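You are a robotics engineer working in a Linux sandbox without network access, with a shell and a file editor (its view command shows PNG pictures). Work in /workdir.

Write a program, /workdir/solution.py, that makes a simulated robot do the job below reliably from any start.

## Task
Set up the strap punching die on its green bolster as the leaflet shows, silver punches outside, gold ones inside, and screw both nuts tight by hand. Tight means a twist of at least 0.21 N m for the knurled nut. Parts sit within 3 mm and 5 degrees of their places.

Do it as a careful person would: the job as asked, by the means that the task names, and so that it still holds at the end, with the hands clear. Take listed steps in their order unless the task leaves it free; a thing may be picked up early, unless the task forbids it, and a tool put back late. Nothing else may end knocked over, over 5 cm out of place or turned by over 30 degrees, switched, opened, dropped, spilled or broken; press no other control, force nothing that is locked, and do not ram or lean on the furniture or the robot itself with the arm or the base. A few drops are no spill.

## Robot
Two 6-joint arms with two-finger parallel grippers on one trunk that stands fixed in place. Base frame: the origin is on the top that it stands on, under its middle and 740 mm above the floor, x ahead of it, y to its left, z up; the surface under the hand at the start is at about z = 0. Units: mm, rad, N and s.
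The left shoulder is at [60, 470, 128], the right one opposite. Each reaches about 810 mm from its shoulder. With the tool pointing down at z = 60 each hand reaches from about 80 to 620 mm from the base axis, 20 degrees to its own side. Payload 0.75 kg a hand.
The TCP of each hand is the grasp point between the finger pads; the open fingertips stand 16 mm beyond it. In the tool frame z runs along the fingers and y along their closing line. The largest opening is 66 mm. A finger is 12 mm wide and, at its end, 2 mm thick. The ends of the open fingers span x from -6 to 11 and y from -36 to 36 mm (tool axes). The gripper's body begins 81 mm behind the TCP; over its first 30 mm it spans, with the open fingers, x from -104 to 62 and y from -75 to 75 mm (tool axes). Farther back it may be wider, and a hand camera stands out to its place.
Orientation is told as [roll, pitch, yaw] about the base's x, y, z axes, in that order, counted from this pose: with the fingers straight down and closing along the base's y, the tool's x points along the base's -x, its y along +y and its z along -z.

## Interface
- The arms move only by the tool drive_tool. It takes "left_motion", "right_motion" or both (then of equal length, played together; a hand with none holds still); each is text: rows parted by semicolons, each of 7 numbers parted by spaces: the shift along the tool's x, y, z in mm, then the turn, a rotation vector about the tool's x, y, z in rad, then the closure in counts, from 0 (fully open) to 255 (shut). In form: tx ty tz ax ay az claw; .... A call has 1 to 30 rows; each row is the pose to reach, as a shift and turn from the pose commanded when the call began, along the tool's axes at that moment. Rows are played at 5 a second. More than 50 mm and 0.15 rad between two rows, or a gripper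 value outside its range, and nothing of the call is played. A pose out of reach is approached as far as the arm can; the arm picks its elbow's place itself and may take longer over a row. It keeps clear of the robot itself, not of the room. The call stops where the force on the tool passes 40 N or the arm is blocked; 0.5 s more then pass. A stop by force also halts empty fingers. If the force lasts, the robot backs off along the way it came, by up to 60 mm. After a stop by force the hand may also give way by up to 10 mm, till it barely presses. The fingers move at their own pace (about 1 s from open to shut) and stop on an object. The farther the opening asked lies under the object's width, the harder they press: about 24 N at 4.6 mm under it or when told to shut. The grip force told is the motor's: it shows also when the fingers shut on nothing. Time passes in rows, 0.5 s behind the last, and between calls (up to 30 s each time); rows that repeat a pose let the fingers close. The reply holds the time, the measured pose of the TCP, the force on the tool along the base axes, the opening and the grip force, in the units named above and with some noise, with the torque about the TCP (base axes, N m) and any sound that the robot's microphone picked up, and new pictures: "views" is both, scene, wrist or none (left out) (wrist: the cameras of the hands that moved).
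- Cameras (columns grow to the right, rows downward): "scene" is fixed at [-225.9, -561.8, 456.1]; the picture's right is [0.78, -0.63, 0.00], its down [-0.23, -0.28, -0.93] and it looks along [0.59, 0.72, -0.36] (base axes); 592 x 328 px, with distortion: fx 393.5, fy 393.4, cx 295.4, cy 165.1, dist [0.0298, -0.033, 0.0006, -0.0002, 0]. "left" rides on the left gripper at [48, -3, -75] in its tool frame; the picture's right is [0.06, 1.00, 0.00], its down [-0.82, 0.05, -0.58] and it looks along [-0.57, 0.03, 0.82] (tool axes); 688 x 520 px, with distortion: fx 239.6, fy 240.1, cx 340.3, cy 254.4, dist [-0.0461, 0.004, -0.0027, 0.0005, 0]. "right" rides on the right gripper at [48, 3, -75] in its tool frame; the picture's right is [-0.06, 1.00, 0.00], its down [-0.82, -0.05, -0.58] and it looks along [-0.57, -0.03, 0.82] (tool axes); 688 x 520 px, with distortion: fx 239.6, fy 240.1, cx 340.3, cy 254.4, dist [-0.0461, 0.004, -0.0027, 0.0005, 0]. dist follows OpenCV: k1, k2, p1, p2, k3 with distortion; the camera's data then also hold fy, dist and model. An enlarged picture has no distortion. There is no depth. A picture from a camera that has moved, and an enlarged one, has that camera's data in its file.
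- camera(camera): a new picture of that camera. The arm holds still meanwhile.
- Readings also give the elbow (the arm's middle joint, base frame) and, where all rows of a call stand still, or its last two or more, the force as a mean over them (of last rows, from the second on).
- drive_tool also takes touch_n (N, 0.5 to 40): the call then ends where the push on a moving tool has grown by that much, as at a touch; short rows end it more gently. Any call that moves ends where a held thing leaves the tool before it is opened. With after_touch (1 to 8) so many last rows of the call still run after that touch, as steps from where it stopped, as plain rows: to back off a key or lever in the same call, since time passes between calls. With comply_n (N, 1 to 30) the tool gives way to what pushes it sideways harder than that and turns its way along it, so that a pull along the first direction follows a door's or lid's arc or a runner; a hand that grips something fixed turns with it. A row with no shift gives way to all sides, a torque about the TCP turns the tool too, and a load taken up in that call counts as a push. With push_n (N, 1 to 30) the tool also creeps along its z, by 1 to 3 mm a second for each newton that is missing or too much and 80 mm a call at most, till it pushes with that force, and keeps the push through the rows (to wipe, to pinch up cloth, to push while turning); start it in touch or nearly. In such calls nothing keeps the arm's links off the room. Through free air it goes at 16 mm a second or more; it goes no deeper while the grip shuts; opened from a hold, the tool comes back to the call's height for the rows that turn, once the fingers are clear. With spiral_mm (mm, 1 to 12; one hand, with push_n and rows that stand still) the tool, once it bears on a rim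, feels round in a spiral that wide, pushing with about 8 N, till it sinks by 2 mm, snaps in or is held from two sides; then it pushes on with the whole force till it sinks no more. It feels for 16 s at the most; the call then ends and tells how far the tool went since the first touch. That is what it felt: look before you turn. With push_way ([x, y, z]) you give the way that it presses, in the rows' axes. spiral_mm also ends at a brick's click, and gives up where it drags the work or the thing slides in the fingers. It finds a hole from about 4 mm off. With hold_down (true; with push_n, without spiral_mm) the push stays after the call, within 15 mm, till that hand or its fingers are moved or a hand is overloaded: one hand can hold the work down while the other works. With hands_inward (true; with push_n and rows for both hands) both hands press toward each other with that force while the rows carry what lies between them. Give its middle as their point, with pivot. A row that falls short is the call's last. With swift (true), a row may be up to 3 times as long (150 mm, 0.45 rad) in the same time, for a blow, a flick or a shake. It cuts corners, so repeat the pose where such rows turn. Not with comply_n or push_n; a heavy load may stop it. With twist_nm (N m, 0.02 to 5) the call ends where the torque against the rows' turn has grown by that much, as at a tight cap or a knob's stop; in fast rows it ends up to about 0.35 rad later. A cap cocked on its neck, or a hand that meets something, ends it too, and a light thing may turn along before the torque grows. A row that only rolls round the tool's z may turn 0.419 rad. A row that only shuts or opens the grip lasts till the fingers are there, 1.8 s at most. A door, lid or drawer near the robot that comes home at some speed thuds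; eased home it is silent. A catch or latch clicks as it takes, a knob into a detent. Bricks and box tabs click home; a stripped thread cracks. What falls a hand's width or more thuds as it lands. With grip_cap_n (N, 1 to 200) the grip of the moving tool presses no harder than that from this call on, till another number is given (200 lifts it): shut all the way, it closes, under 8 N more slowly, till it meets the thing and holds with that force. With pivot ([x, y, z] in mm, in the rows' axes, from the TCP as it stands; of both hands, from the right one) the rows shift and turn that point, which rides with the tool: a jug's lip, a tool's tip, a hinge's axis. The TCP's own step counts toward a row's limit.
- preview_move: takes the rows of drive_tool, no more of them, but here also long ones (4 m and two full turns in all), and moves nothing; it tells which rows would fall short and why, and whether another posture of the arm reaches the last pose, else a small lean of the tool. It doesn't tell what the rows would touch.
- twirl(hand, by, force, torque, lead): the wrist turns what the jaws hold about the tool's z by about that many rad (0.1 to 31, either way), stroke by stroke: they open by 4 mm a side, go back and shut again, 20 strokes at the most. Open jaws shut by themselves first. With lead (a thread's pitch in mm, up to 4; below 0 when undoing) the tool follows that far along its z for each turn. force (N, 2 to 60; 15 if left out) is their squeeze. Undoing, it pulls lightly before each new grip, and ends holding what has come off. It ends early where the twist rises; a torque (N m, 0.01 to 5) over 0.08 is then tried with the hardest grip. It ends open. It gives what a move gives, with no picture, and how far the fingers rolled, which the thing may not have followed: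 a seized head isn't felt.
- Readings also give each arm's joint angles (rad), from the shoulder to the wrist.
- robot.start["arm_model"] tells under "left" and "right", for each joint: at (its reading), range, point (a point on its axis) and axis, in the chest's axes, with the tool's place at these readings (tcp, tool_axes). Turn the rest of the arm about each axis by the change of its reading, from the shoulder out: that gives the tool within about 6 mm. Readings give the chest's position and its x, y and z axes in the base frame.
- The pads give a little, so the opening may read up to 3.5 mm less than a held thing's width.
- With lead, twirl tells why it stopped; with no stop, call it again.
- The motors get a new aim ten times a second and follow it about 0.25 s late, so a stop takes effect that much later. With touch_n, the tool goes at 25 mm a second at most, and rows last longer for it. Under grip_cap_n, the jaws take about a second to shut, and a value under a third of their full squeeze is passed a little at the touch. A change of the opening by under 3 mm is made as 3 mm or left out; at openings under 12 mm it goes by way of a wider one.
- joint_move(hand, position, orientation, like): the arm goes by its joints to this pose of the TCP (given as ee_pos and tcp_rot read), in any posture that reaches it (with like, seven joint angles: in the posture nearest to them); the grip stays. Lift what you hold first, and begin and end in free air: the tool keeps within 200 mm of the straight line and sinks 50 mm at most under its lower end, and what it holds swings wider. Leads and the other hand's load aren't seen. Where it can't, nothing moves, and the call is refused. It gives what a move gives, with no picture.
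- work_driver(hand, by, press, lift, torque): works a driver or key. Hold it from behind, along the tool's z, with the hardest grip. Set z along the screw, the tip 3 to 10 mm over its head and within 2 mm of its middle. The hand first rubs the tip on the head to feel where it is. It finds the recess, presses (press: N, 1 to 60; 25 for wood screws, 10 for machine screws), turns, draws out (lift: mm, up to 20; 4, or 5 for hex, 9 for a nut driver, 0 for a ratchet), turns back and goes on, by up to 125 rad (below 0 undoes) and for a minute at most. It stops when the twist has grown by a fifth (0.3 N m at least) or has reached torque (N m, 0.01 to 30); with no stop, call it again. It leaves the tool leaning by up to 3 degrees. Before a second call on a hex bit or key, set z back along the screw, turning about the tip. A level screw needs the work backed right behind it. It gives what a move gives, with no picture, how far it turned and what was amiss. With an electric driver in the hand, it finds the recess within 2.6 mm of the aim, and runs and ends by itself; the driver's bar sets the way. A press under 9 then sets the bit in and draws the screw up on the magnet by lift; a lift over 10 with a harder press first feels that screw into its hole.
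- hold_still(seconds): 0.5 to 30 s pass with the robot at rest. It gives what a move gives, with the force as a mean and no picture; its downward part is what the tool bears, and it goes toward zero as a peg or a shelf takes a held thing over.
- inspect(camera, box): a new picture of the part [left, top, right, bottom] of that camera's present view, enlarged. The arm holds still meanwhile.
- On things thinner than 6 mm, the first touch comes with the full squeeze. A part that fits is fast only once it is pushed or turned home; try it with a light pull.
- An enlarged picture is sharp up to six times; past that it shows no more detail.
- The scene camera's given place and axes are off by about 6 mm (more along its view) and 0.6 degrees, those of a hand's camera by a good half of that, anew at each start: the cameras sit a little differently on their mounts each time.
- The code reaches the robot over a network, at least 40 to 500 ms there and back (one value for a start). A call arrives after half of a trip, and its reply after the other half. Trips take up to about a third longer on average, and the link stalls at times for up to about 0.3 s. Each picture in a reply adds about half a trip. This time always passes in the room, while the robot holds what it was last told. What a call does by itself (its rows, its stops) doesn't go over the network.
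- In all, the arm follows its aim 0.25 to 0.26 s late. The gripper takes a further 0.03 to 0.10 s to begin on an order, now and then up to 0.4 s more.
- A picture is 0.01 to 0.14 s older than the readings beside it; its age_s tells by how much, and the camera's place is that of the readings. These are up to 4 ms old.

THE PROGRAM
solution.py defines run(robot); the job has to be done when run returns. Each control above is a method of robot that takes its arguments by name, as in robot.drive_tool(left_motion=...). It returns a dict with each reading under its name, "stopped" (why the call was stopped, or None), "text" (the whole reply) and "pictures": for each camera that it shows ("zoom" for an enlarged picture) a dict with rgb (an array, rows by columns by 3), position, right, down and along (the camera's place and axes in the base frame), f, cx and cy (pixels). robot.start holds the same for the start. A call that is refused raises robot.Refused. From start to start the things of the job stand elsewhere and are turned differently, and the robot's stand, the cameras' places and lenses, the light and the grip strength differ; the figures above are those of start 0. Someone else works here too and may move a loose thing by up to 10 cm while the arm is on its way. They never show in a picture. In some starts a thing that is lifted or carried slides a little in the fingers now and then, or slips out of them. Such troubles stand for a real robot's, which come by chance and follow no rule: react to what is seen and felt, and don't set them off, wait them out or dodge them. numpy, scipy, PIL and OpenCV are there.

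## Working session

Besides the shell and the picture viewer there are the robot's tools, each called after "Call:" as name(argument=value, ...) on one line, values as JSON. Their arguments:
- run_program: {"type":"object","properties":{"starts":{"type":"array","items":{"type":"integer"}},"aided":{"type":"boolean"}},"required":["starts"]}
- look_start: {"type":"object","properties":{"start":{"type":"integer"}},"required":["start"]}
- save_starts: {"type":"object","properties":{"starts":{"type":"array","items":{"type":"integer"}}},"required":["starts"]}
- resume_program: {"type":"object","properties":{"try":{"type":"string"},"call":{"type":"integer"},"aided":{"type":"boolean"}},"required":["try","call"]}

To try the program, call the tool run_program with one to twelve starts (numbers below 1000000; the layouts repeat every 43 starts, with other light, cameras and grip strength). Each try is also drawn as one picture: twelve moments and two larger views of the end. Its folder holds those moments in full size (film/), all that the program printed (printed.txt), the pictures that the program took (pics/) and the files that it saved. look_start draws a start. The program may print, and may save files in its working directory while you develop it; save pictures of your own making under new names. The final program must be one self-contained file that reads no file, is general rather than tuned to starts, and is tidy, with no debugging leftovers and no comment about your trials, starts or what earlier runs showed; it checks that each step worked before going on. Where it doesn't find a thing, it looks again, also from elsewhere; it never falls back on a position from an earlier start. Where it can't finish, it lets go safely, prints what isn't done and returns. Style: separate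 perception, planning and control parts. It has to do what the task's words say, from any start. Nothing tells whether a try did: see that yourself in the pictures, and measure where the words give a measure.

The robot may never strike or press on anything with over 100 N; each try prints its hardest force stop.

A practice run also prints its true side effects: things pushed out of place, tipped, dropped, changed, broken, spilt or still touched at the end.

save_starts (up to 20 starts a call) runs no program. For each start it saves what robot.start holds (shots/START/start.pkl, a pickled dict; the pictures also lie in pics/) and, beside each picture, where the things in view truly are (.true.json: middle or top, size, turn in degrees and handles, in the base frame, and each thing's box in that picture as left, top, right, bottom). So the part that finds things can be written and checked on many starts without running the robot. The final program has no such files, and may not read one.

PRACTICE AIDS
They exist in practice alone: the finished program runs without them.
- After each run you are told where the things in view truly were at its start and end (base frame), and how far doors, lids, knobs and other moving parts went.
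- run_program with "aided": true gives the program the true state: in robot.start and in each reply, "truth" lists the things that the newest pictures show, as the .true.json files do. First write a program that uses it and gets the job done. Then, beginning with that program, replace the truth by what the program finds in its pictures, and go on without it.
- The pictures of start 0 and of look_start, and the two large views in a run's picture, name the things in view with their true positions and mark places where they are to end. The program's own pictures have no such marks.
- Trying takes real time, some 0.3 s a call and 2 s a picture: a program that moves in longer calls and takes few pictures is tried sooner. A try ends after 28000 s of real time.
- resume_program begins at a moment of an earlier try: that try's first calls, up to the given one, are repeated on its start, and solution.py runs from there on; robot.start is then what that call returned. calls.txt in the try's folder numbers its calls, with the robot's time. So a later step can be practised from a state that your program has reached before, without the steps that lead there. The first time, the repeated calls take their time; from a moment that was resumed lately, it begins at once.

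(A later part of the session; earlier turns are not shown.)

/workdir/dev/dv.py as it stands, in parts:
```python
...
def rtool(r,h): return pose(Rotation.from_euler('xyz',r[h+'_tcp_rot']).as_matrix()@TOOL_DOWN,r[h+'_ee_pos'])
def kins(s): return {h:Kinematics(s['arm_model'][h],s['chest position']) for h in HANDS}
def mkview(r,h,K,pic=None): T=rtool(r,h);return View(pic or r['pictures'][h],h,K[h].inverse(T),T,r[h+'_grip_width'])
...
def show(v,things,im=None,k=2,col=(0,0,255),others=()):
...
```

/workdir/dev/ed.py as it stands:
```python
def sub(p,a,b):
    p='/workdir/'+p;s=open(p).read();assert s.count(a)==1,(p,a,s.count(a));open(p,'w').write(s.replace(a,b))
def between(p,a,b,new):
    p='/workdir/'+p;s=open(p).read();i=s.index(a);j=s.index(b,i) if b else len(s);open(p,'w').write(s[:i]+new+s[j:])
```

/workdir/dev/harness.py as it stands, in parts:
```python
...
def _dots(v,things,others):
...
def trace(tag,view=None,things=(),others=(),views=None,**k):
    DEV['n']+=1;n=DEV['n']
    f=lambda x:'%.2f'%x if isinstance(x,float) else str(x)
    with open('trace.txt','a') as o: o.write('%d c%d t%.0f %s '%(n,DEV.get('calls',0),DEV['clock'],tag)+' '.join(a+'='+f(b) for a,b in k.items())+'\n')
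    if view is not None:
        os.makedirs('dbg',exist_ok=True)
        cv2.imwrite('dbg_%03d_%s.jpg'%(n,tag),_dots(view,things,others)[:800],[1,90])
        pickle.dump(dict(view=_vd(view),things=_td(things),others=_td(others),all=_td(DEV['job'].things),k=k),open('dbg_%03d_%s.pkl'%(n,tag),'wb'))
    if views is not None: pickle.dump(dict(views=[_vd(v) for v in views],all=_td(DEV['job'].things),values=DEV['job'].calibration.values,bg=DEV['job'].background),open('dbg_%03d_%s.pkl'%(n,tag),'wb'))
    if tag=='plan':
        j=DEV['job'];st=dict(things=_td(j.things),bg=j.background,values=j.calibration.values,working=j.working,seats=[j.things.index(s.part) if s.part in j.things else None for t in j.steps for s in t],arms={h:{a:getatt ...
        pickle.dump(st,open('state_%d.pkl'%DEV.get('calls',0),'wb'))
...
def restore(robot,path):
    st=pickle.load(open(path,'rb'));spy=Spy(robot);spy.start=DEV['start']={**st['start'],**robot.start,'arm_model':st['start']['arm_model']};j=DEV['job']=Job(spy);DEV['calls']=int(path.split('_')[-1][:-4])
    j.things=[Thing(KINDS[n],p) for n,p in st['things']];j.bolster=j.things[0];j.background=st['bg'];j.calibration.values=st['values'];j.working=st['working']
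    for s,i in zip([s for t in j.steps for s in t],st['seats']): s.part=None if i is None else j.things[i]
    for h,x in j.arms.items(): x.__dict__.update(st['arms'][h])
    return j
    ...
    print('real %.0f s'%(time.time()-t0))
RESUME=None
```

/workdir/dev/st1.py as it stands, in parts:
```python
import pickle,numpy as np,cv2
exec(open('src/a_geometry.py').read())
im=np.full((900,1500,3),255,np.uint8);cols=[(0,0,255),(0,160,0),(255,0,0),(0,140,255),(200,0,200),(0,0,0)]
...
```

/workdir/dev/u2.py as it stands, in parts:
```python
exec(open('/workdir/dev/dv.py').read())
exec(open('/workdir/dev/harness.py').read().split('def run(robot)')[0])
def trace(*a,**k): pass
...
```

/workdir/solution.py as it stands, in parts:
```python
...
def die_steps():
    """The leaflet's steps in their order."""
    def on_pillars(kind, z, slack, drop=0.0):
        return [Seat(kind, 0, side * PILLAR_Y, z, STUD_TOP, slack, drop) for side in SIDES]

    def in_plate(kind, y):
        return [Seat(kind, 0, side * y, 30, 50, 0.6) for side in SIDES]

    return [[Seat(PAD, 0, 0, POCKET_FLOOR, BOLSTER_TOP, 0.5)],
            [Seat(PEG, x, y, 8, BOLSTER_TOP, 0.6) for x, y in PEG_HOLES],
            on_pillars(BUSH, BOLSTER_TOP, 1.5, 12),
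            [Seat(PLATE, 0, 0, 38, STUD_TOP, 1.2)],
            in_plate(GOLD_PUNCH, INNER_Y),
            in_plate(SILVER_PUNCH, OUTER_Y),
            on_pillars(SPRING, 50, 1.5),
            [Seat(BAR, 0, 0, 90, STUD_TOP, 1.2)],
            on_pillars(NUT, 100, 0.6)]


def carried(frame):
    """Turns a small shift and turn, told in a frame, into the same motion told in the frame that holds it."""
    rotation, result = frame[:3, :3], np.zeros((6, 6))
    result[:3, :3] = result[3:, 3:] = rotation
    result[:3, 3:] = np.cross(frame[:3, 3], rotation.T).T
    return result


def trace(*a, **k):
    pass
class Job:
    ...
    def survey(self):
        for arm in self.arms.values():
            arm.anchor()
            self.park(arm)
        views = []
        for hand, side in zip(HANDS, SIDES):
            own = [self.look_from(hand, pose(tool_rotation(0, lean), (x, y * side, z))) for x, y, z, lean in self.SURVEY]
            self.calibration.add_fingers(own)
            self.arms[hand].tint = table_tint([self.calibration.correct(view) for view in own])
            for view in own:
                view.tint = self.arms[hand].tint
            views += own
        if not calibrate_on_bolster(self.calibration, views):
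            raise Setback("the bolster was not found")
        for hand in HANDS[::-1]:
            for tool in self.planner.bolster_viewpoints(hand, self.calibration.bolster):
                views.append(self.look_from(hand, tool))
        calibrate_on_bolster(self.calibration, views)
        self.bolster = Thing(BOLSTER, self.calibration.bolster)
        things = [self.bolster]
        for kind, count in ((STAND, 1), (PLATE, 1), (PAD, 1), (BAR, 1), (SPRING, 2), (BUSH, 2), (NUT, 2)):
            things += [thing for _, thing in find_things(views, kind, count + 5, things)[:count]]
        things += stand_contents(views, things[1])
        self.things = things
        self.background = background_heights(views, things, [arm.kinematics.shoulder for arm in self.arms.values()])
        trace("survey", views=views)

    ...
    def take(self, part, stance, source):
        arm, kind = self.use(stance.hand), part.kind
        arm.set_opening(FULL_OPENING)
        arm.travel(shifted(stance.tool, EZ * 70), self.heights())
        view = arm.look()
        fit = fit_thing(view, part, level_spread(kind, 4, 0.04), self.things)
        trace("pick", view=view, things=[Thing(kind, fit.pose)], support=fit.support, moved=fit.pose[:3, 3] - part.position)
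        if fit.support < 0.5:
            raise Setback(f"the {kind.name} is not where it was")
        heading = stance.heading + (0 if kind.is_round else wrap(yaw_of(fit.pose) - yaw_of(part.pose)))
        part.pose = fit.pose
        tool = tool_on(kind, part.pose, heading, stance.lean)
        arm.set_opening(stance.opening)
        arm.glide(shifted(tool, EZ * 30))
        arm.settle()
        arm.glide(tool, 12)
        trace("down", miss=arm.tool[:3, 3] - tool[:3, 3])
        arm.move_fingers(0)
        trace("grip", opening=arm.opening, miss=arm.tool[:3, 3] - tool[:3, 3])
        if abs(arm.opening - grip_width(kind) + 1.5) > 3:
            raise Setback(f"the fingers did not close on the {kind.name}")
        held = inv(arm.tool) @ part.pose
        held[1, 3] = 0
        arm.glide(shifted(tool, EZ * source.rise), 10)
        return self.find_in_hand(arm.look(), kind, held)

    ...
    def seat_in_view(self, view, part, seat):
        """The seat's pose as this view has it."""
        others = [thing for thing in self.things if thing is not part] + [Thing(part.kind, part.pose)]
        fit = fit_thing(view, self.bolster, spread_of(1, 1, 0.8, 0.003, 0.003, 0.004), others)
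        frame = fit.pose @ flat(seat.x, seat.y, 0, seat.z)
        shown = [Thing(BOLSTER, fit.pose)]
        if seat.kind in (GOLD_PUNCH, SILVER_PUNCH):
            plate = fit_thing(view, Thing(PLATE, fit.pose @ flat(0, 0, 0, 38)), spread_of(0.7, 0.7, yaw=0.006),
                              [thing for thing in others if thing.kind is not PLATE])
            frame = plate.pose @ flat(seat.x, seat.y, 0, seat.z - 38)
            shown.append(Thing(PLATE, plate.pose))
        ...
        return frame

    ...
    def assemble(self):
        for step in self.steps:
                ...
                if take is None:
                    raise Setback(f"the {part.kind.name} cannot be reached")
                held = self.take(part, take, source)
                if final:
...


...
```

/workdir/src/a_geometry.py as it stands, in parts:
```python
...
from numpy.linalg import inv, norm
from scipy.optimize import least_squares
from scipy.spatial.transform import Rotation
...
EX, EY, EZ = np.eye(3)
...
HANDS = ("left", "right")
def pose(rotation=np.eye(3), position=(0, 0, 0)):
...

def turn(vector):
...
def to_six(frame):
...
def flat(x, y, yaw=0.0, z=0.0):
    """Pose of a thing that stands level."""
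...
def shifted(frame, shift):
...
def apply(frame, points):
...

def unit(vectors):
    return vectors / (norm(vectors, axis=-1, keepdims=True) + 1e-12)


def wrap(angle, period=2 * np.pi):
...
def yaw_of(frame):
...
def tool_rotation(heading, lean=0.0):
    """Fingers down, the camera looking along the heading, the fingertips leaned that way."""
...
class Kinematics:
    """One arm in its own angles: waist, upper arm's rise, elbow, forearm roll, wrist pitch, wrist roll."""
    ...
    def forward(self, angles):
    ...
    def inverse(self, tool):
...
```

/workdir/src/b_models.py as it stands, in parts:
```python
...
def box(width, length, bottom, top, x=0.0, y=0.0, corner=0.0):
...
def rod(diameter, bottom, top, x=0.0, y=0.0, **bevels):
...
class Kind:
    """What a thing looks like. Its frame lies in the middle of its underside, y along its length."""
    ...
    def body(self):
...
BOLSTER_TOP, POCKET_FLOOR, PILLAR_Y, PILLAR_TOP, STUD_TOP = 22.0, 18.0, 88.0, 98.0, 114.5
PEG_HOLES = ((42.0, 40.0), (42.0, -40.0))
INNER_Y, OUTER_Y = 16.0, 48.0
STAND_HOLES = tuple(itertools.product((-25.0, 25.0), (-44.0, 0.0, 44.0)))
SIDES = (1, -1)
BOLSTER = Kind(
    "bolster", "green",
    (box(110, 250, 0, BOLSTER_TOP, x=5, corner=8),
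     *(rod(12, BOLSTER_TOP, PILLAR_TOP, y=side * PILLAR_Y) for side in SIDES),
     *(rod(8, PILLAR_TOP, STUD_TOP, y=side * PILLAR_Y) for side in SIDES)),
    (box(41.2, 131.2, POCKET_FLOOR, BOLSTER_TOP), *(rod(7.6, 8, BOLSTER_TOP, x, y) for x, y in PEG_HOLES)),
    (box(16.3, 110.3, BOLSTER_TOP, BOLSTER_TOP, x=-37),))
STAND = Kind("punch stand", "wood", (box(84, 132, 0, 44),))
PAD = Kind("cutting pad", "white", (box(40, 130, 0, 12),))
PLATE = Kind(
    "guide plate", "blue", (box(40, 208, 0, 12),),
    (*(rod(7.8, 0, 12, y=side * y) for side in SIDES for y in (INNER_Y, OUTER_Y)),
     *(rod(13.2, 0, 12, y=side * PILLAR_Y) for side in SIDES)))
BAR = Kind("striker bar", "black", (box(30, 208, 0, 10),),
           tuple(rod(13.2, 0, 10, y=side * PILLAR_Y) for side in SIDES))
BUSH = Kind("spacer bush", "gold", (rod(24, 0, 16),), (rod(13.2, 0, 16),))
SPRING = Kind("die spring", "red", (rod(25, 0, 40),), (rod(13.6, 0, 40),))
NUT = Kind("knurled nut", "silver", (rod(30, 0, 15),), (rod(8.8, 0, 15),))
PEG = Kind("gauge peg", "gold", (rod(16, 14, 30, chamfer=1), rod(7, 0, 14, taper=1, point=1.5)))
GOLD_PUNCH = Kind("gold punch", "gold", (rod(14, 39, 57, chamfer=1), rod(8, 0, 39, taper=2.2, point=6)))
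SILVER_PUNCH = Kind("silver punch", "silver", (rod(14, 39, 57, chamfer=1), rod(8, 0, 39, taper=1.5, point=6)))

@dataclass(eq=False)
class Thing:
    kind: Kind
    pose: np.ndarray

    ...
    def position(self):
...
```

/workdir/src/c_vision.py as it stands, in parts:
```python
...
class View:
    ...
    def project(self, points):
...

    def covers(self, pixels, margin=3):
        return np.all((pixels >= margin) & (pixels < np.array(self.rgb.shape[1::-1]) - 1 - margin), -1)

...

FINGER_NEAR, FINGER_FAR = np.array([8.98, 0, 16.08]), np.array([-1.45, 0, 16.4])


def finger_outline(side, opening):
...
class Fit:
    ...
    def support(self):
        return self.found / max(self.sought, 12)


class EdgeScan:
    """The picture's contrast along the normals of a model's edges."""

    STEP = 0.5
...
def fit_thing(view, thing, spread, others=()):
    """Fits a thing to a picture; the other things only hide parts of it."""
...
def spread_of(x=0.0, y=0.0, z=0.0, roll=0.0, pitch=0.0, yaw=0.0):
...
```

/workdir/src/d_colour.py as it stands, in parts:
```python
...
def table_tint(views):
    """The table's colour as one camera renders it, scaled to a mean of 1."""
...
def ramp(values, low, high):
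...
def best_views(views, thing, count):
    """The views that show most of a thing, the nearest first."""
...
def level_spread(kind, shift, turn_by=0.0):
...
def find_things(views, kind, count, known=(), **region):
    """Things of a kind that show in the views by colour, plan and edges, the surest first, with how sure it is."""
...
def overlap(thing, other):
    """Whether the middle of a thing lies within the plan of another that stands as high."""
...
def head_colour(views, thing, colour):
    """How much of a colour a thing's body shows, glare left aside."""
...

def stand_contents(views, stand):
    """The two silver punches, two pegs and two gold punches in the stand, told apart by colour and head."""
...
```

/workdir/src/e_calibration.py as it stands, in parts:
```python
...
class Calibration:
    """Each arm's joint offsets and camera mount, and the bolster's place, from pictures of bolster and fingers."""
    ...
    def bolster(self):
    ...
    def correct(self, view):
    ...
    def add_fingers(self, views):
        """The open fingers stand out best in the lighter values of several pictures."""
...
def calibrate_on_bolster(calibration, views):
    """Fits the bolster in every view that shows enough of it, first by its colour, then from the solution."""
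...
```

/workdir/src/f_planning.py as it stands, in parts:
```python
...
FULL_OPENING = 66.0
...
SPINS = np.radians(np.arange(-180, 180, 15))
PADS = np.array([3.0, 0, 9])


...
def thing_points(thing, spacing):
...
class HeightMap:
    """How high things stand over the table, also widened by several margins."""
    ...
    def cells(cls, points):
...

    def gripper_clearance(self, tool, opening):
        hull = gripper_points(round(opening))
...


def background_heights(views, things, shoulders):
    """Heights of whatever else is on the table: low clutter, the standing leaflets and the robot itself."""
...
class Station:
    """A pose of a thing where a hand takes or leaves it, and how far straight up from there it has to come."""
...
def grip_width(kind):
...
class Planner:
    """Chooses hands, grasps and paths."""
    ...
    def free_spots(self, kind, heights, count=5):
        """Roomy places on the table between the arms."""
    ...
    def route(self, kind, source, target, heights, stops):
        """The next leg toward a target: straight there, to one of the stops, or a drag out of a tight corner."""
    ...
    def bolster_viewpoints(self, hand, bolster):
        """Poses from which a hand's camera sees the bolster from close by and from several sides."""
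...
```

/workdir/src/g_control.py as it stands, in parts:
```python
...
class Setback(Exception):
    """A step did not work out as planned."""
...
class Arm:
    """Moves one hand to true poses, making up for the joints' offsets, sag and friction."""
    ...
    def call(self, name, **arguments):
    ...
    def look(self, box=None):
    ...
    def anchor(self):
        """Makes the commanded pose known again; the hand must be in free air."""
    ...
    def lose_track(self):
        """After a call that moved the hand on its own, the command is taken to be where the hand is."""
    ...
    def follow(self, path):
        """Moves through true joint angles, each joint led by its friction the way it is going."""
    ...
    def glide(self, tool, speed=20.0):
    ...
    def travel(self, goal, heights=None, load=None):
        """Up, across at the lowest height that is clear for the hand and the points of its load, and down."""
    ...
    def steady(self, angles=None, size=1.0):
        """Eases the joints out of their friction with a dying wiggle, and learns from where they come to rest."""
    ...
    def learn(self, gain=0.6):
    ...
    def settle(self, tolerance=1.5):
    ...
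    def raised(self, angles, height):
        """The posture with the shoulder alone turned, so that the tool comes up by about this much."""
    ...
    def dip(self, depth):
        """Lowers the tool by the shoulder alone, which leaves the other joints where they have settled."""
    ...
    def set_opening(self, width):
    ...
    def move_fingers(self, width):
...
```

```bash
cd /workdir; python3 - <<'E'
exec(open('dev/ed.py').read())
sub('src/f_planning.py','\nPADS = np.array([3.0, 0, 9])','')
sub('src/f_planning.py','''    def gripper_clearance(''','''    def top_under(self, thing):
        return float(self.heights[self.cells(thing_points(thing, 4.0))].max())

    def gripper_clearance(''')
sub('src/a_geometry.py','''def unit(vectors):''','''def carried(frame):
    """Turns a small shift and turn, told in a frame, into the same motion told in the frame that holds it."""
    rotation, result = frame[:3, :3], np.zeros((6, 6))
    result[:3, :3] = result[3:, 3:] = rotation
    result[:3, 3:] = np.cross(frame[:3, 3], rotation.T).T
    return result


def unit(vectors):''')
p='src/c_vision.py'
sub(p,'''np.array([-1.45, 0, 16.4])
''','''np.array([-1.45, 0, 16.4])
PADS = np.array([3.0, 0, 9])
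''')
sub(p,'''        return self.found / max(self.sought, 12)
''','''        return self.found / max(self.sought, 12)

    @property
    def merit(self):
        return self.found - 0.6 * (self.sought - self.found)
''')
s=open('/workdir/'+p).read()
s+='''

def fit_in_hand(view, kind, hold, others=()):
    """Fits a held thing near its last hold, else where a slide or a swing between the pads would have put it."""
    def fit_from(guess):
        spread = carried(inv(guess) @ pose(position=PADS)) @ spread_of(1.3, 0.5, 1.3, 0.012, 0.03, 0.01)
        return fit_thing(view, Thing(kind, view.tool @ guess), spread, others)

    best = fit_from(hold)
    if best.support < 0.7:
        down = -view.tool[2, :3]
        wider = max((fit_from(pose(turn(EY * swing), PADS + slide * down) @ pose(position=-PADS) @ hold)
                     for swing in (0, 0.08, -0.08, 0.18, -0.18, 0.3, -0.3, 0.44, -0.44) for slide in (-3, 0.5, 4, 8)),
                    key=lambda fit: fit.merit)
        if wider.merit > best.merit + 0.15 * best.sought:
            best = fit_from(inv(view.tool) @ wider.pose)
    return best
'''
open('/workdir/'+p,'w').write(s)
p='src/d_colour.py'
between(p,'def stand_contents',None,'''def stand_contents(views, stand, kinds):
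    """Deals the wanted pegs and punches to the stand's holes by the colour and shape of the heads that show."""
    things, scores = [], []
    for x, y in STAND_HOLES:
        options = {kind: Thing(kind, stand.pose @ flat(x, y, 0, depth_in_stand(kind))) for kind in (PEG, *PUNCHES)}
        near = best_views(views, options[GOLD_PUNCH], 4)
        gold = ramp(head_colour(near, options[GOLD_PUNCH], "gold"), 0.2, 0.6)
        worth = {kind: sum(fit_thing(view, thing, level_spread(kind, 1.5), [stand]).support for view in near) / 4
                 + (1 - gold if kind is SILVER_PUNCH else gold) for kind, thing in options.items()}
        trace("slot", gold=gold, worth=np.array(list(worth.values())), at=options[PEG].position)
        things.append([options[kind] for kind in kinds])
        scores.append([worth[kind] for kind in kinds])
    return [things[hole][column] for hole, column in zip(*linear_sum_assignment(np.array(scores), maximize=True))]


def take_inventory(views, wanted, known, ruled_out):
    """Finds the stand and the wanted kinds; places that a close look has ruled out come last."""
    found = []
    for kind in (STAND, PLATE, PAD, BAR, SPRING, BUSH, NUT):
        count = 1 if kind is STAND else wanted.count(kind)
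        candidates = find_things(views, kind, count + 5, known + found) if count else []
        trace("found", kind=kind.name, scores=[(round(float(score), 2), *map(int, thing.position[:2])) for score, thing in candidates[:count + 2]])
        candidates.sort(key=lambda pair: any(other.kind is kind and overlap(pair[1], other) for other in ruled_out))
        found += [thing for score, thing in candidates[:count] if score > (0.25 if kind is NUT else 0.45)]
        if kind is STAND and found:
            found += stand_contents(views, found[0], [each for each in wanted if each.has_shank])
    return found
''')
sub('src/a_geometry.py','import least_squares','import least_squares, linear_sum_assignment')
p='src/b_models.py'
sub(p,'''STAND = Kind("punch stand", "wood", (box(84, 132, 0, 44),))''','''STAND = Kind("punch stand", "wood", (box(84, 132, 0, STAND_TOP),), tuple(rod(9, 5, STAND_TOP, x, y) for x, y in STAND_HOLES))''')
sub(p,'''STAND_HOLES = tuple''','''STAND_TOP = 44.0
STAND_HOLES = tuple''')
sub(p,'''

@dataclass(eq=False)
class Thing:''','''PUNCHES = (GOLD_PUNCH, SILVER_PUNCH)


def depth_in_stand(kind):
    """The height of a peg's or punch's lower end when it hangs in the stand by its head."""
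    return STAND_TOP - kind.body.bottom


@dataclass(eq=False)
class Thing:''')
E
grep -h slot runs/008_start*/trace.txt | cut -c1-90
cat > src/h_job.py <<'E'
# ======================================================================================
# The job
# ======================================================================================


@dataclass(eq=False)
class Seat:
    """Where a part belongs in the frame of a base, and the height at which it begins to go in or on."""
    kind: Kind
    base: Thing
    x: float
    y: float
    z: float
    entry: float
    slack: float
    drop: float = 0.0
    part: Thing = None

    def frame(self, base_pose=None):
        return (self.base.pose if base_pose is None else base_pose) @ flat(self.x, self.y, 0, self.z)

    @property
    def station(self):
        return Station(self.frame(), self.entry + HOVER - self.z, self.drop)


HOVER = 9.0


def die_steps(bolster):
    """The leaflet's steps in their order."""
    def on_pillars(kind, z, slack, drop=0.0):
        return [Seat(kind, bolster, 0, side * PILLAR_Y, z, STUD_TOP, slack, drop) for side in SIDES]

    def in_plate(kind, y):
        return [Seat(kind, bolster, 0, side * y, 30, 50, 0.9) for side in SIDES]

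    return [[Seat(PAD, bolster, 0, 0, POCKET_FLOOR, BOLSTER_TOP, 0.6)],
            [Seat(PEG, bolster, x, y, 8, BOLSTER_TOP, 0.7) for x, y in PEG_HOLES],
            on_pillars(BUSH, BOLSTER_TOP, 1.6, 12),
            [Seat(PLATE, bolster, 0, 0, 38, STUD_TOP, 1.4)],
            in_plate(GOLD_PUNCH, INNER_Y),
            in_plate(SILVER_PUNCH, OUTER_Y),
            on_pillars(SPRING, 50, 1.6),
            [Seat(BAR, bolster, 0, 0, 90, STUD_TOP, 1.4)],
            on_pillars(NUT, 100, 0.7)]


def trace(*a, **k):
    pass


class Job:
    SURVEY = ((370, 130, 250, 0), (400, 370, 250, 0.2), (230, 390, 250, -0.2), (190, 140, 250, -0.1))
    MOST_SETBACKS = 10
    PITCH, TORQUE = 1.25, 0.3

    def __init__(self, robot):
        start = robot.start
        kinematics = {hand: Kinematics(start["arm_model"][hand], start["chest position"]) for hand in HANDS}
        self.calibration = Calibration(kinematics)
        self.planner = Planner(kinematics)
        self.arms = {hand: Arm(robot, hand, kinematics[hand], self.calibration) for hand in HANDS}
        self.bolster = Thing(BOLSTER, np.eye(4))
        self.steps = die_steps(self.bolster)
        self.things, self.ruled_out, self.background = [], [], None
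        self.arm = self.part = self.hold = self.origin = None
        self.setbacks = 0

    # ---- what is where ---------------------------------------------------------------

    @property
    def seats(self):
        return [seat for step in self.steps for seat in step]

    def loose(self, kind):
        return [thing for thing in self.things if thing.kind is kind and all(thing is not seat.part for seat in self.seats)]

    def others(self, part):
        return [thing for thing in self.things if thing is not part]

    def heights(self, without=None):
        return HeightMap(self.background, self.others(without)) if self.things else None

    def park(self, arm):
        arm.set_opening(FULL_OPENING)
        arm.travel(pose(tool_rotation(0), (260, 440 * SIDES[HANDS.index(arm.hand)], 260)), self.heights())

    def use(self, hand):
        if self.arm and self.arm.hand != hand:
            self.park(self.arm)
        self.arm = self.arms[hand]
        return self.arm

    def look_from(self, hand, tool):
        self.use(hand).travel(tool, self.heights())
        return self.arm.look()

    def look_around(self, hand):
        side = SIDES[HANDS.index(hand)]
        return [self.look_from(hand, pose(tool_rotation(0, lean), (x, y * side, z))) for x, y, z, lean in self.SURVEY]

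    def calibrate(self):
        for arm in self.arms.values():
            arm.anchor()
            self.park(arm)
        views = []
        for hand, arm in self.arms.items():
            own = self.look_around(hand)
            self.calibration.add_fingers(own)
            arm.tint = table_tint([self.calibration.correct(view) for view in own])
            for view in own:
                view.tint = arm.tint
            views += own
        if not calibrate_on_bolster(self.calibration, views):
            raise Setback("the bolster was not found")
        for hand in HANDS[::-1]:
            views += [self.look_from(hand, tool) for tool in self.planner.bolster_viewpoints(hand, self.calibration.bolster)]
        calibrate_on_bolster(self.calibration, views)
        self.bolster.pose = self.calibration.bolster
        return views

    def take_stock(self, views):
        fixed = [self.bolster] + [seat.part for seat in self.seats if seat.part]
        wanted = [seat.kind for seat in self.seats if not seat.part]
        self.things = fixed + take_inventory(views, wanted, fixed, self.ruled_out)
        self.background = background_heights(views, self.things, [arm.kinematics.shoulder for arm in self.arms.values()])
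        trace("survey", views=views)

    # ---- taking and carrying ---------------------------------------------------------

    def source(self, part, heights):
        return Station(part.pose, max(35, heights.top_under(part) + 10 - part.position[2]))

    def plan(self, part, seat):
        heights = self.heights(part)
        stops = [] if part.kind.has_shank else self.planner.free_spots(part.kind, heights)
        return self.planner.route(part.kind, self.source(part, heights), seat.station, heights, stops)

    def sight(self, part, shift, least):
        """Corrects a loose part's place from a new picture."""
        view = self.arm.look()
        fit = fit_thing(view, part, level_spread(part.kind, shift, shift / 100), self.things)
        trace("pick", view=view, things=[Thing(part.kind, fit.pose)], others=self.things, support=fit.support, moved=fit.pose[:3, 3] - part.position)
        if fit.support < least:
            self.ruled_out.append(part)
            raise Setback(f"the {part.kind.name} is not where it was")
        part.pose = fit.pose

    def grasp(self, part, stance):
        arm, kind = self.use(stance.hand), part.kind
        grip = inv(part.pose) @ stance.tool
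        arm.set_opening(FULL_OPENING)
        arm.travel(shifted(stance.tool, EZ * 70), self.heights())
        self.sight(part, 4, 0.5)
        arm.set_opening(stance.opening)
        arm.glide(shifted(part.pose @ grip, EZ * 30))
        arm.settle()
        self.sight(part, 1.5, 0.4)
        tool = part.pose @ grip
        arm.glide(tool, 12)
        trace("down", miss=arm.tool[:3, 3] - tool[:3, 3])
        self.sight(part, 1.5, 0.35)
        arm.move_fingers(0)
        trace("grip", opening=arm.opening, miss=arm.tool[:3, 3] - tool[:3, 3])
        self.part, self.origin, self.hold = part, part.pose, inv(arm.tool) @ part.pose
        self.hold[1, 3] = 0
        if not self.holding():
            raise Setback(f"the fingers did not close on the {kind.name}")
        return tool

    def holding(self):
        return self.part is not None and abs(self.arm.opening - grip_width(self.part.kind) + 1.2) < 3

    def check_hold(self):
        """Finds how the part sits in the hand now; returns a whole picture of that moment."""
        kind, view = self.part.kind, self.arm.look()
        if not self.holding():
            raise Setback(f"the {kind.name} has slipped out of the fingers")
        close = self.arm.look(view.box_round(apply(view.tool @ self.hold, (0, 0, kind.body.top / 2)))) if kind.is_round else view
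        fit = fit_in_hand(close, kind, self.hold, self.others(self.part))
        hold = inv(close.tool) @ fit.pose
        trace("hand", view=close, things=[Thing(kind, fit.pose)], support=fit.support, sought=fit.sought, hold=None,
              change=to_six(pose(position=-PADS) @ hold @ inv(self.hold) @ pose(position=PADS)) * [1, 1, 1, 57, 57, 57])
        if fit.support > 0.4:
            self.hold = hold
        self.part.pose = view.tool @ self.hold
        return view

    def pick_up(self, part, stance):
        rise = self.source(part, self.heights(part)).rise
        tool = self.grasp(part, stance)
        self.arm.glide(shifted(tool, EZ * rise), 10)
        self.check_hold()

    def carry_over(self, station, height):
        """Carries the part to above a station, in a stance that suits the way it sits in the hand."""
        kind, heights = self.part.kind, self.heights(self.part)
        stance = self.planner.stance(self.arm.hand, kind, station, self.hold, heights, False)
        if stance is None:
            raise Setback(f"the {kind.name} sits too askew in the hand")
        self.arm.travel(shifted(stance.tool, EZ * height), heights, thing_points(Thing(kind, self.hold), 8.0))
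        return stance

    def tool_for(self, frame, stance):
        """The tool's pose that brings the held part to a pose, as near to the stance as the part's symmetry allows."""
        planned = stance.tool[:3, :3] @ self.hold[:3, :3]
        spin = wrap(np.arctan2(planned[1, 0] - planned[0, 1], planned[0, 0] + planned[1, 1]) - yaw_of(frame))
        spin = spin if self.part.kind.is_round else np.pi * round(spin / np.pi)
        return frame @ flat(0, 0, spin) @ inv(self.hold)

    def has_swung(self, stance):
        return norm(to_six(inv(stance.hold) @ self.hold) / (8, 8, 8, 0.1, 0.1, 1)) > 1

    def release(self, opening, rise=45.0):
        self.arm.move_fingers(opening)
        self.part = None
        self.arm.glide(shifted(self.arm.tool, EZ * rise), 15)

    def leave_here(self, opening):
        lying = self.arm.tool @ self.hold
        self.part.pose = flat(*lying[:2, 3], yaw_of(lying))
        self.release(opening)

    def set_down(self, station):
        for _ in range(3):
            stance = self.carry_over(station, 20)
            self.check_hold()
            if not self.has_swung(stance):
                break
        self.arm.glide(shifted(self.tool_for(station.pose, stance), -EZ * 3), 6)
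        self.leave_here(stance.opening)

    def drag(self, part, leg):
        tool = self.grasp(part, leg.take)
        self.arm.glide(shifted(tool, leg.leave.tool[:3, 3] - leg.take.tool[:3, 3] + EZ), 6)
        self.leave_here(leg.leave.opening)

    # ---- fitting parts ---------------------------------------------------------------

    def seat_in_view(self, view, seat):
        """The seat's pose as this view has it."""
        fit = fit_thing(view, seat.base, spread_of(1, 1, 0.8, 0.003, 0.003, 0.004), self.things)
        frame = seat.frame(fit.pose)
        shown = [Thing(seat.base.kind, fit.pose)]
        if seat.base is self.bolster and seat.kind in PUNCHES:
            plate = fit_thing(view, Thing(PLATE, fit.pose @ flat(0, 0, 0, 38)), spread_of(0.7, 0.7, yaw=0.006),
                              [thing for thing in self.things if thing.kind is not PLATE])
            frame = seat.frame(plate.pose @ flat(0, 0, 0, -38))
            shown.append(Thing(PLATE, plate.pose))
        trace("seat", view=view, things=shown, others=self.things, support=fit.support, off=frame[:3, 3] - seat.frame()[:3, 3])
        return frame

    def line_up(self, seat, stance):
        """Hovers until the part, lowered by the shoulder alone, would meet its seat's entry; gives the seat's pose."""
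        arm, kind = self.arm, seat.kind
        for attempt in range(8):
            frame = self.seat_in_view(self.check_hold(), seat)
            if self.has_swung(stance):
                return None
            entry = shifted(frame, EZ * (seat.entry - seat.z))
            goal = self.tool_for(entry, stance)
            landing = arm.kinematics.forward(arm.raised(arm.angles, entry[2, 3] - self.part.position[2]))
            miss = to_six(inv(goal @ self.hold) @ landing @ self.hold)
            error = norm(miss[:2]) + (0 if kind.is_round else abs(miss[5]) * kind.body.half_y * 0.7)
            trace("line", error=error, miss=miss * [1, 1, 1, 57, 57, 57], dq=(arm.aim - arm.angles) * 1000)
            if error < seat.slack * (1 + 0.1 * attempt) and norm(miss[3:5]) < 0.03 or attempt == 7:
                return frame
            arm.learn(0.4)
            arm.steady(arm.raised(arm.kinematics.inverse(goal), HOVER))

    def depth(self, seat):
        """How far the whole of the part has got past its seat's entry."""
        frame = self.seat_in_view(self.check_hold(), seat)
        reach = 0 if seat.kind.is_round else 0.85 * seat.kind.body.half_y
        ends = apply(inv(frame) @ self.part.pose, [(0, reach, 0), (0, -reach, 0)])
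        return seat.entry - seat.z - ends[:, 2].max()

    def enter(self, seat):
        """Starts the held part into its seat; gives the stance and the seat's pose."""
        arm, stance = self.arm, None
        for _ in range(6):
            if stance is None or self.has_swung(stance):
                stance = self.carry_over(seat.station, seat.station.rise + 3)
                arm.steady(arm.raised(arm.kinematics.inverse(shifted(stance.tool, EZ * (seat.entry - seat.z))), HOVER))
                arm.learn()
                arm.steady()
            frame = self.line_up(seat, stance)
            if frame is None:
                continue
            hover = arm.aim
            for extra in (HOVER + 7, 6):
                arm.dip(extra)
                depth = self.depth(seat)
                trace("dip", depth=depth, force=arm.reading[arm.hand + "_force"])
                if depth > (-1.0 if seat.kind is NUT else 2.5):
                    return stance, frame
            arm.follow([(arm.aim + hover) / 2, hover])
            arm.steady()
        raise Setback(f"the {seat.kind.name} would not go into place")

    def insert(self, seat):
        arm, part = self.arm, self.part
        stance, frame = self.enter(seat)
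        if seat.kind is NUT:
            self.screw_down()
        else:
            tool = self.tool_for(shifted(frame, EZ * (seat.drop or -3)), stance)
            arm.glide(tool, 8)
            trace("home", miss=arm.tool[:3, 3] - tool[:3, 3], force=arm.reading[arm.hand + "_force"])
        part.pose = seat.frame()
        self.release(stance.opening, max(45, seat.entry - seat.z))
        if seat.kind is NUT:
            arm.anchor()
        arm.move_fingers(FULL_OPENING)
        view = arm.look()
        fit = fit_thing(view, Thing(part.kind, self.seat_in_view(view, seat)), spread_of(1, 1, 2, 0.03, 0.03, 0.01),
                        self.others(part))
        trace("check", view=view, things=[Thing(part.kind, fit.pose)], others=self.things, support=fit.support,
              off=to_six(inv(part.pose) @ fit.pose) * [1, 1, 1, 57, 57, 57])
        if part.kind.is_round:
            close = arm.look(view.box_round(apply(part.pose, (0, 0, part.kind.body.top))))
            fit = fit_thing(close, Thing(part.kind, fit.pose), spread_of(1, 1, 2, 0.03, 0.03), self.others(part))
            trace("close", view=close, things=[Thing(part.kind, fit.pose)], others=self.things, support=fit.support,
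                  off=to_six(inv(part.pose) @ fit.pose) * [1, 1, 1, 57, 57, 57])
        seat.part = part

    def screw_down(self):
        arm = self.arm
        for _ in range(5):
            reply = arm.call("twirl", hand=arm.hand, by=31, force=15, torque=self.TORQUE, lead=self.PITCH)
            trace("twirl", z=(arm.tool @ self.hold)[:3, 3], stopped=reply["stopped"], text=reply["text"][-300:])
            if reply["stopped"]:
                break
        arm.lose_track()

    # ---- the course of the work ------------------------------------------------------

    def advance(self, step):
        """Brings one of a step's parts one leg nearer to its seat."""
        seats = [seat for seat in step if seat.part is None]
        parts = self.loose(step[0].kind)
        if not parts:
            raise Setback(f"no {step[0].kind.name} was found")
        legs = {(part, seat): self.plan(part, seat) for part in parts for seat in seats}
        pairs = min((list(zip(parts, order)) for order in itertools.permutations(seats)),
                    key=lambda pairs: sum(min(legs[pair].cost, 1e3) for pair in pairs))
        part, seat = min(pairs, key=lambda pair: legs[pair].cost)
        leg = legs[part, seat]
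        trace("plan", kind=part.kind.name, y=seat.y, cost=leg.cost, to=leg.end and leg.end.pose[:3, 3], drag=leg.dragged,
              how=leg.take and (leg.take.hand, int(np.degrees(np.arcsin(-leg.take.hold[0, 2])))))
        if leg.take is None:
            raise Setback(f"the {part.kind.name} cannot be reached")
        if leg.dragged:
            return self.drag(part, leg)
        self.pick_up(part, leg.take)
        if np.allclose(leg.end.pose, seat.frame()):
            self.insert(seat)
        else:
            self.set_down(leg.end)

    def put_back(self):
        """Returns the held part to where it was taken from."""
        kind = self.part.kind
        if kind.has_shank:
            stand, = self.loose(STAND)
            x, y, z = apply(inv(stand.pose), self.origin[:3, 3])
            x, y = min(STAND_HOLES, key=lambda hole: np.hypot(hole[0] - x, hole[1] - y))
            self.insert(Seat(kind, stand, x, y, depth_in_stand(kind), STAND_TOP, 1.0))
        else:
            self.set_down(Station(self.origin, 35))

    def recover(self):
        """Frees the hand; what it does not hold any more is looked for anew."""
        arm = self.arm
        if self.holding():
            arm.glide(shifted(arm.tool, EZ * self.source(self.part, self.heights(self.part)).rise), 10)
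            arm.anchor()
            self.check_hold()
            self.put_back()
        else:
            self.release(min(arm.opening + 8, FULL_OPENING), 70)
            arm.anchor()
            arm.set_opening(FULL_OPENING)
            self.take_stock([view for hand in sorted(HANDS, key=lambda hand: hand != arm.hand) for view in self.look_around(hand)])

    def assemble(self):
        troubled = False
        for step in self.steps:
            while any(seat.part is None for seat in step):
                try:
                    if troubled:
                        self.recover()
                    troubled = False
                    self.advance(step)
                except Setback as setback:
                    print(f"Setback: {setback}")
                    trace("setback", what=str(setback))
                    self.setbacks, troubled = self.setbacks + 1, True
                    if self.setbacks > self.MOST_SETBACKS:
                        raise
        self.park(self.arm)

    def run(self):
        self.take_stock(self.calibrate())
        self.assemble()


def run(robot):
    Job(robot).run()
E
python3 - <<'E'
exec(open('dev/ed.py').read())
sub('src/c_vision.py','''    def covers(self''','''    def box_round(self, point):
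        """The part of the picture, a third as wide, that has a point in its middle."""
        size = np.array(self.rgb.shape[1::-1])
        corner = np.clip(self.project(point) - size / 6, 0, size * 2 / 3)
        return np.r_[corner, corner + size / 3]

    def covers(self''')
p='dev/harness.py'
sub(p,"working=j.working,seats","working=j.arm and j.arm.hand,seats")
sub(p,"j.bolster=j.things[0];","j.bolster.pose=j.things[0].pose;j.things[0]=j.bolster;")
sub(p,"j.working=st['working']","j.arm=j.arms[st['working']]")
sub(p,"        os.makedirs('dbg',exist_ok=True)\n        cv2.imwrite('dbg_%03d_%s.jpg'%(n,tag),_dots(view,things,others)[:800],[1,90])\n","")
sub(p,"RESUME=None","RESUME=None\nJob.MOST_SETBACKS=3")
E
sed -i 's/^RESUME=None/RESUME=None/' dev/harness.py; echo "RESUME='/workdir/runs/008_start2/state_284.pkl'" > /tmp/r.py; python3 dev/build.py dev/harness.py /tmp/r.py; python3 -c "import solution"; df -h /workdir | tail -1; du -sh runs
```

```text
1 c49 t121 slot gold=0.001754975 peg=0.46 punch=0.70 at=[ 267.87 -219.      5.  ]
2 c49 t121 slot gold=1.0 peg=0.91 punch=0.54 at=[ 274.09 -175.44    5.  ]
3 c49 t121 slot gold=0.60071087 peg=0.57 punch=0.77 at=[ 280.31 -131.88    5.  ]
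4 c49 t121 slot gold=0.9995959 peg=0.89 punch=0.68 at=[ 317.37 -226.06    5.  ]
5 c49 t121 slot gold=0.83404607 peg=0.50 punch=0.86 at=[ 323.59 -182.51    5.  ]
6 c49 t121 slot gold=0.03289781 peg=0.46 punch=0.76 at=[ 329.81 -138.95    5.  ]
1 c50 t128 slot gold=0.04967351 peg=0.59 punch=0.81 at=[ 312.32 -295.41    5.  ]
2 c50 t128 slot gold=0.9999366 peg=0.84 punch=0.70 at=[ 307.34 -251.69    5.  ]
3 c50 t128 slot gold=0.83725625 peg=0.42 punch=0.68 at=[ 302.36 -207.98    5.  ]
4 c50 t128 slot gold=0.9989142 peg=0.87 punch=0.61 at=[ 362.   -289.75    5.  ]
5 c50 t128 slot gold=0.7858426 peg=0.53 punch=0.75 at=[ 357.02 -246.04    5.  ]
6 c50 t128 slot gold=0.0425574 peg=0.55 punch=0.81 at=[ 352.04 -202.32    5.  ]
/dev/vda        252G  3.3G   78G   4% /
815M	runs
```

Call:
resume_program(try="008_start2", call=284)

```text
start 2: the program ran to its end; ended at 1350 s after 260 calls; force stops 0; side effects: none; picture: runs/010_start2/film.png
truly, at the start (base frame, mm): cutting pad middle [119.0, 119.0, 6.0], turned 106.0 degrees; guide plate middle [432.0, 261.0, 6.0], turned 97.0 degrees; striker bar middle [437.0, -124.0, 5.0], turned -82.0 degrees; wide hole punch middle [329.0, -141.0, 34.0], turned -98.0 degrees; fine hole punch middle [323.0, -184.0, 34.0], turned -98.0 degrees; fine hole punch middle [280.0, -134.0, 34.0], turned -98.0 degrees; wide hole punch middle [267.0, -221.0, 34.0], turned -98.0 degrees; gauge peg middle [274.0, -177.0, 45.0], turned -98.0 degrees; spacer bush middle [207.0, 38.0, 8.0], turned -163.0 degrees; die spring middle [239.0, 83.0, 20.0], turned 87.0 degrees; gauge peg middle [317.0, -228.0, 45.0], turned -98.0 degrees; spacer bush middle [400.0, 412.0, 8.0], turned -150.0 degrees; die spring middle [433.0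, 32.0, 20.0], turned -59.0 degrees; knurled nut middle [47.0, -96.0, 8.0], turned -19.0 degrees; knurled nut middle [294.0, -307.0, 8.0], turned 28.0 degrees; punch stand middle [298.0, -181.0, 22.0], turned -98.0 degrees
truly, at the end (base frame, mm): cutting pad middle [315.0, 40.0, 24.0], turned 90.0 degrees; guide plate middle [315.0, 40.0, 44.0], turned 90.0 degrees; striker bar middle [315.0, 40.0, 95.0], turned -90.0 degrees; wide hole punch middle [315.0, 88.0, 59.0], turned -57.0 degrees; fine hole punch middle [314.0, 23.0, 59.0], turned -85.0 degrees; fine hole punch middle [314.0, 55.0, 59.0], turned -49.0 degrees; wide hole punch middle [315.0, -8.0, 59.0], turned -72.0 degrees; spacer bush middle [315.0, -48.0, 30.0], turned -146.0 degrees; die spring middle [315.0, 128.0, 70.0], turned 27.0 degrees; die spring middle [315.0, -48.0, 70.0], turned -98.0 degrees; knurled nut middle [47.0, -96.0, 8.0], turned -19.0 degrees; knurled nut middle [315.0, -48.0, 114.0], turned 72.0 degrees; punch stand middle [298.0, -181.0, 22.0], turned -98.0 degrees; slotted loop middle [260.0, -370.0, 24.0], turned -1.0 degrees; slotted loop middle [350.0, -370.0, 24.0], turned 1.0 degrees; slotted loop middle [260.0, -430.0, 24.0], turned 1.0 degrees
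Setback: the right arm was stopped: stopped in row 1 (right hand): the held thing left the tool; the commanded pose is now the measured one
Setback: the knurled nut is not where it was
Setback: the knurled nut is not where it was
Setback: no knurled nut was found
Traceback (most recent call last):
  File "solution.py", line 1768, in run
    if RESUME: restore(robot,RESUME).assemble()
               ~~~~~~~~~~~~~~~~~~~~~~~~~~~~~~^^
  File "solution.py", line 1709, in assemble
    self.advance(step)
    ~~~~~~~~~~~~^^^^^^
  File "solution.py", line 1658, in advance
    raise Setback(f"no {step[0].kind.name} was found")
<run_path>.Setback: no knurled nut was found

real 1198 s
```

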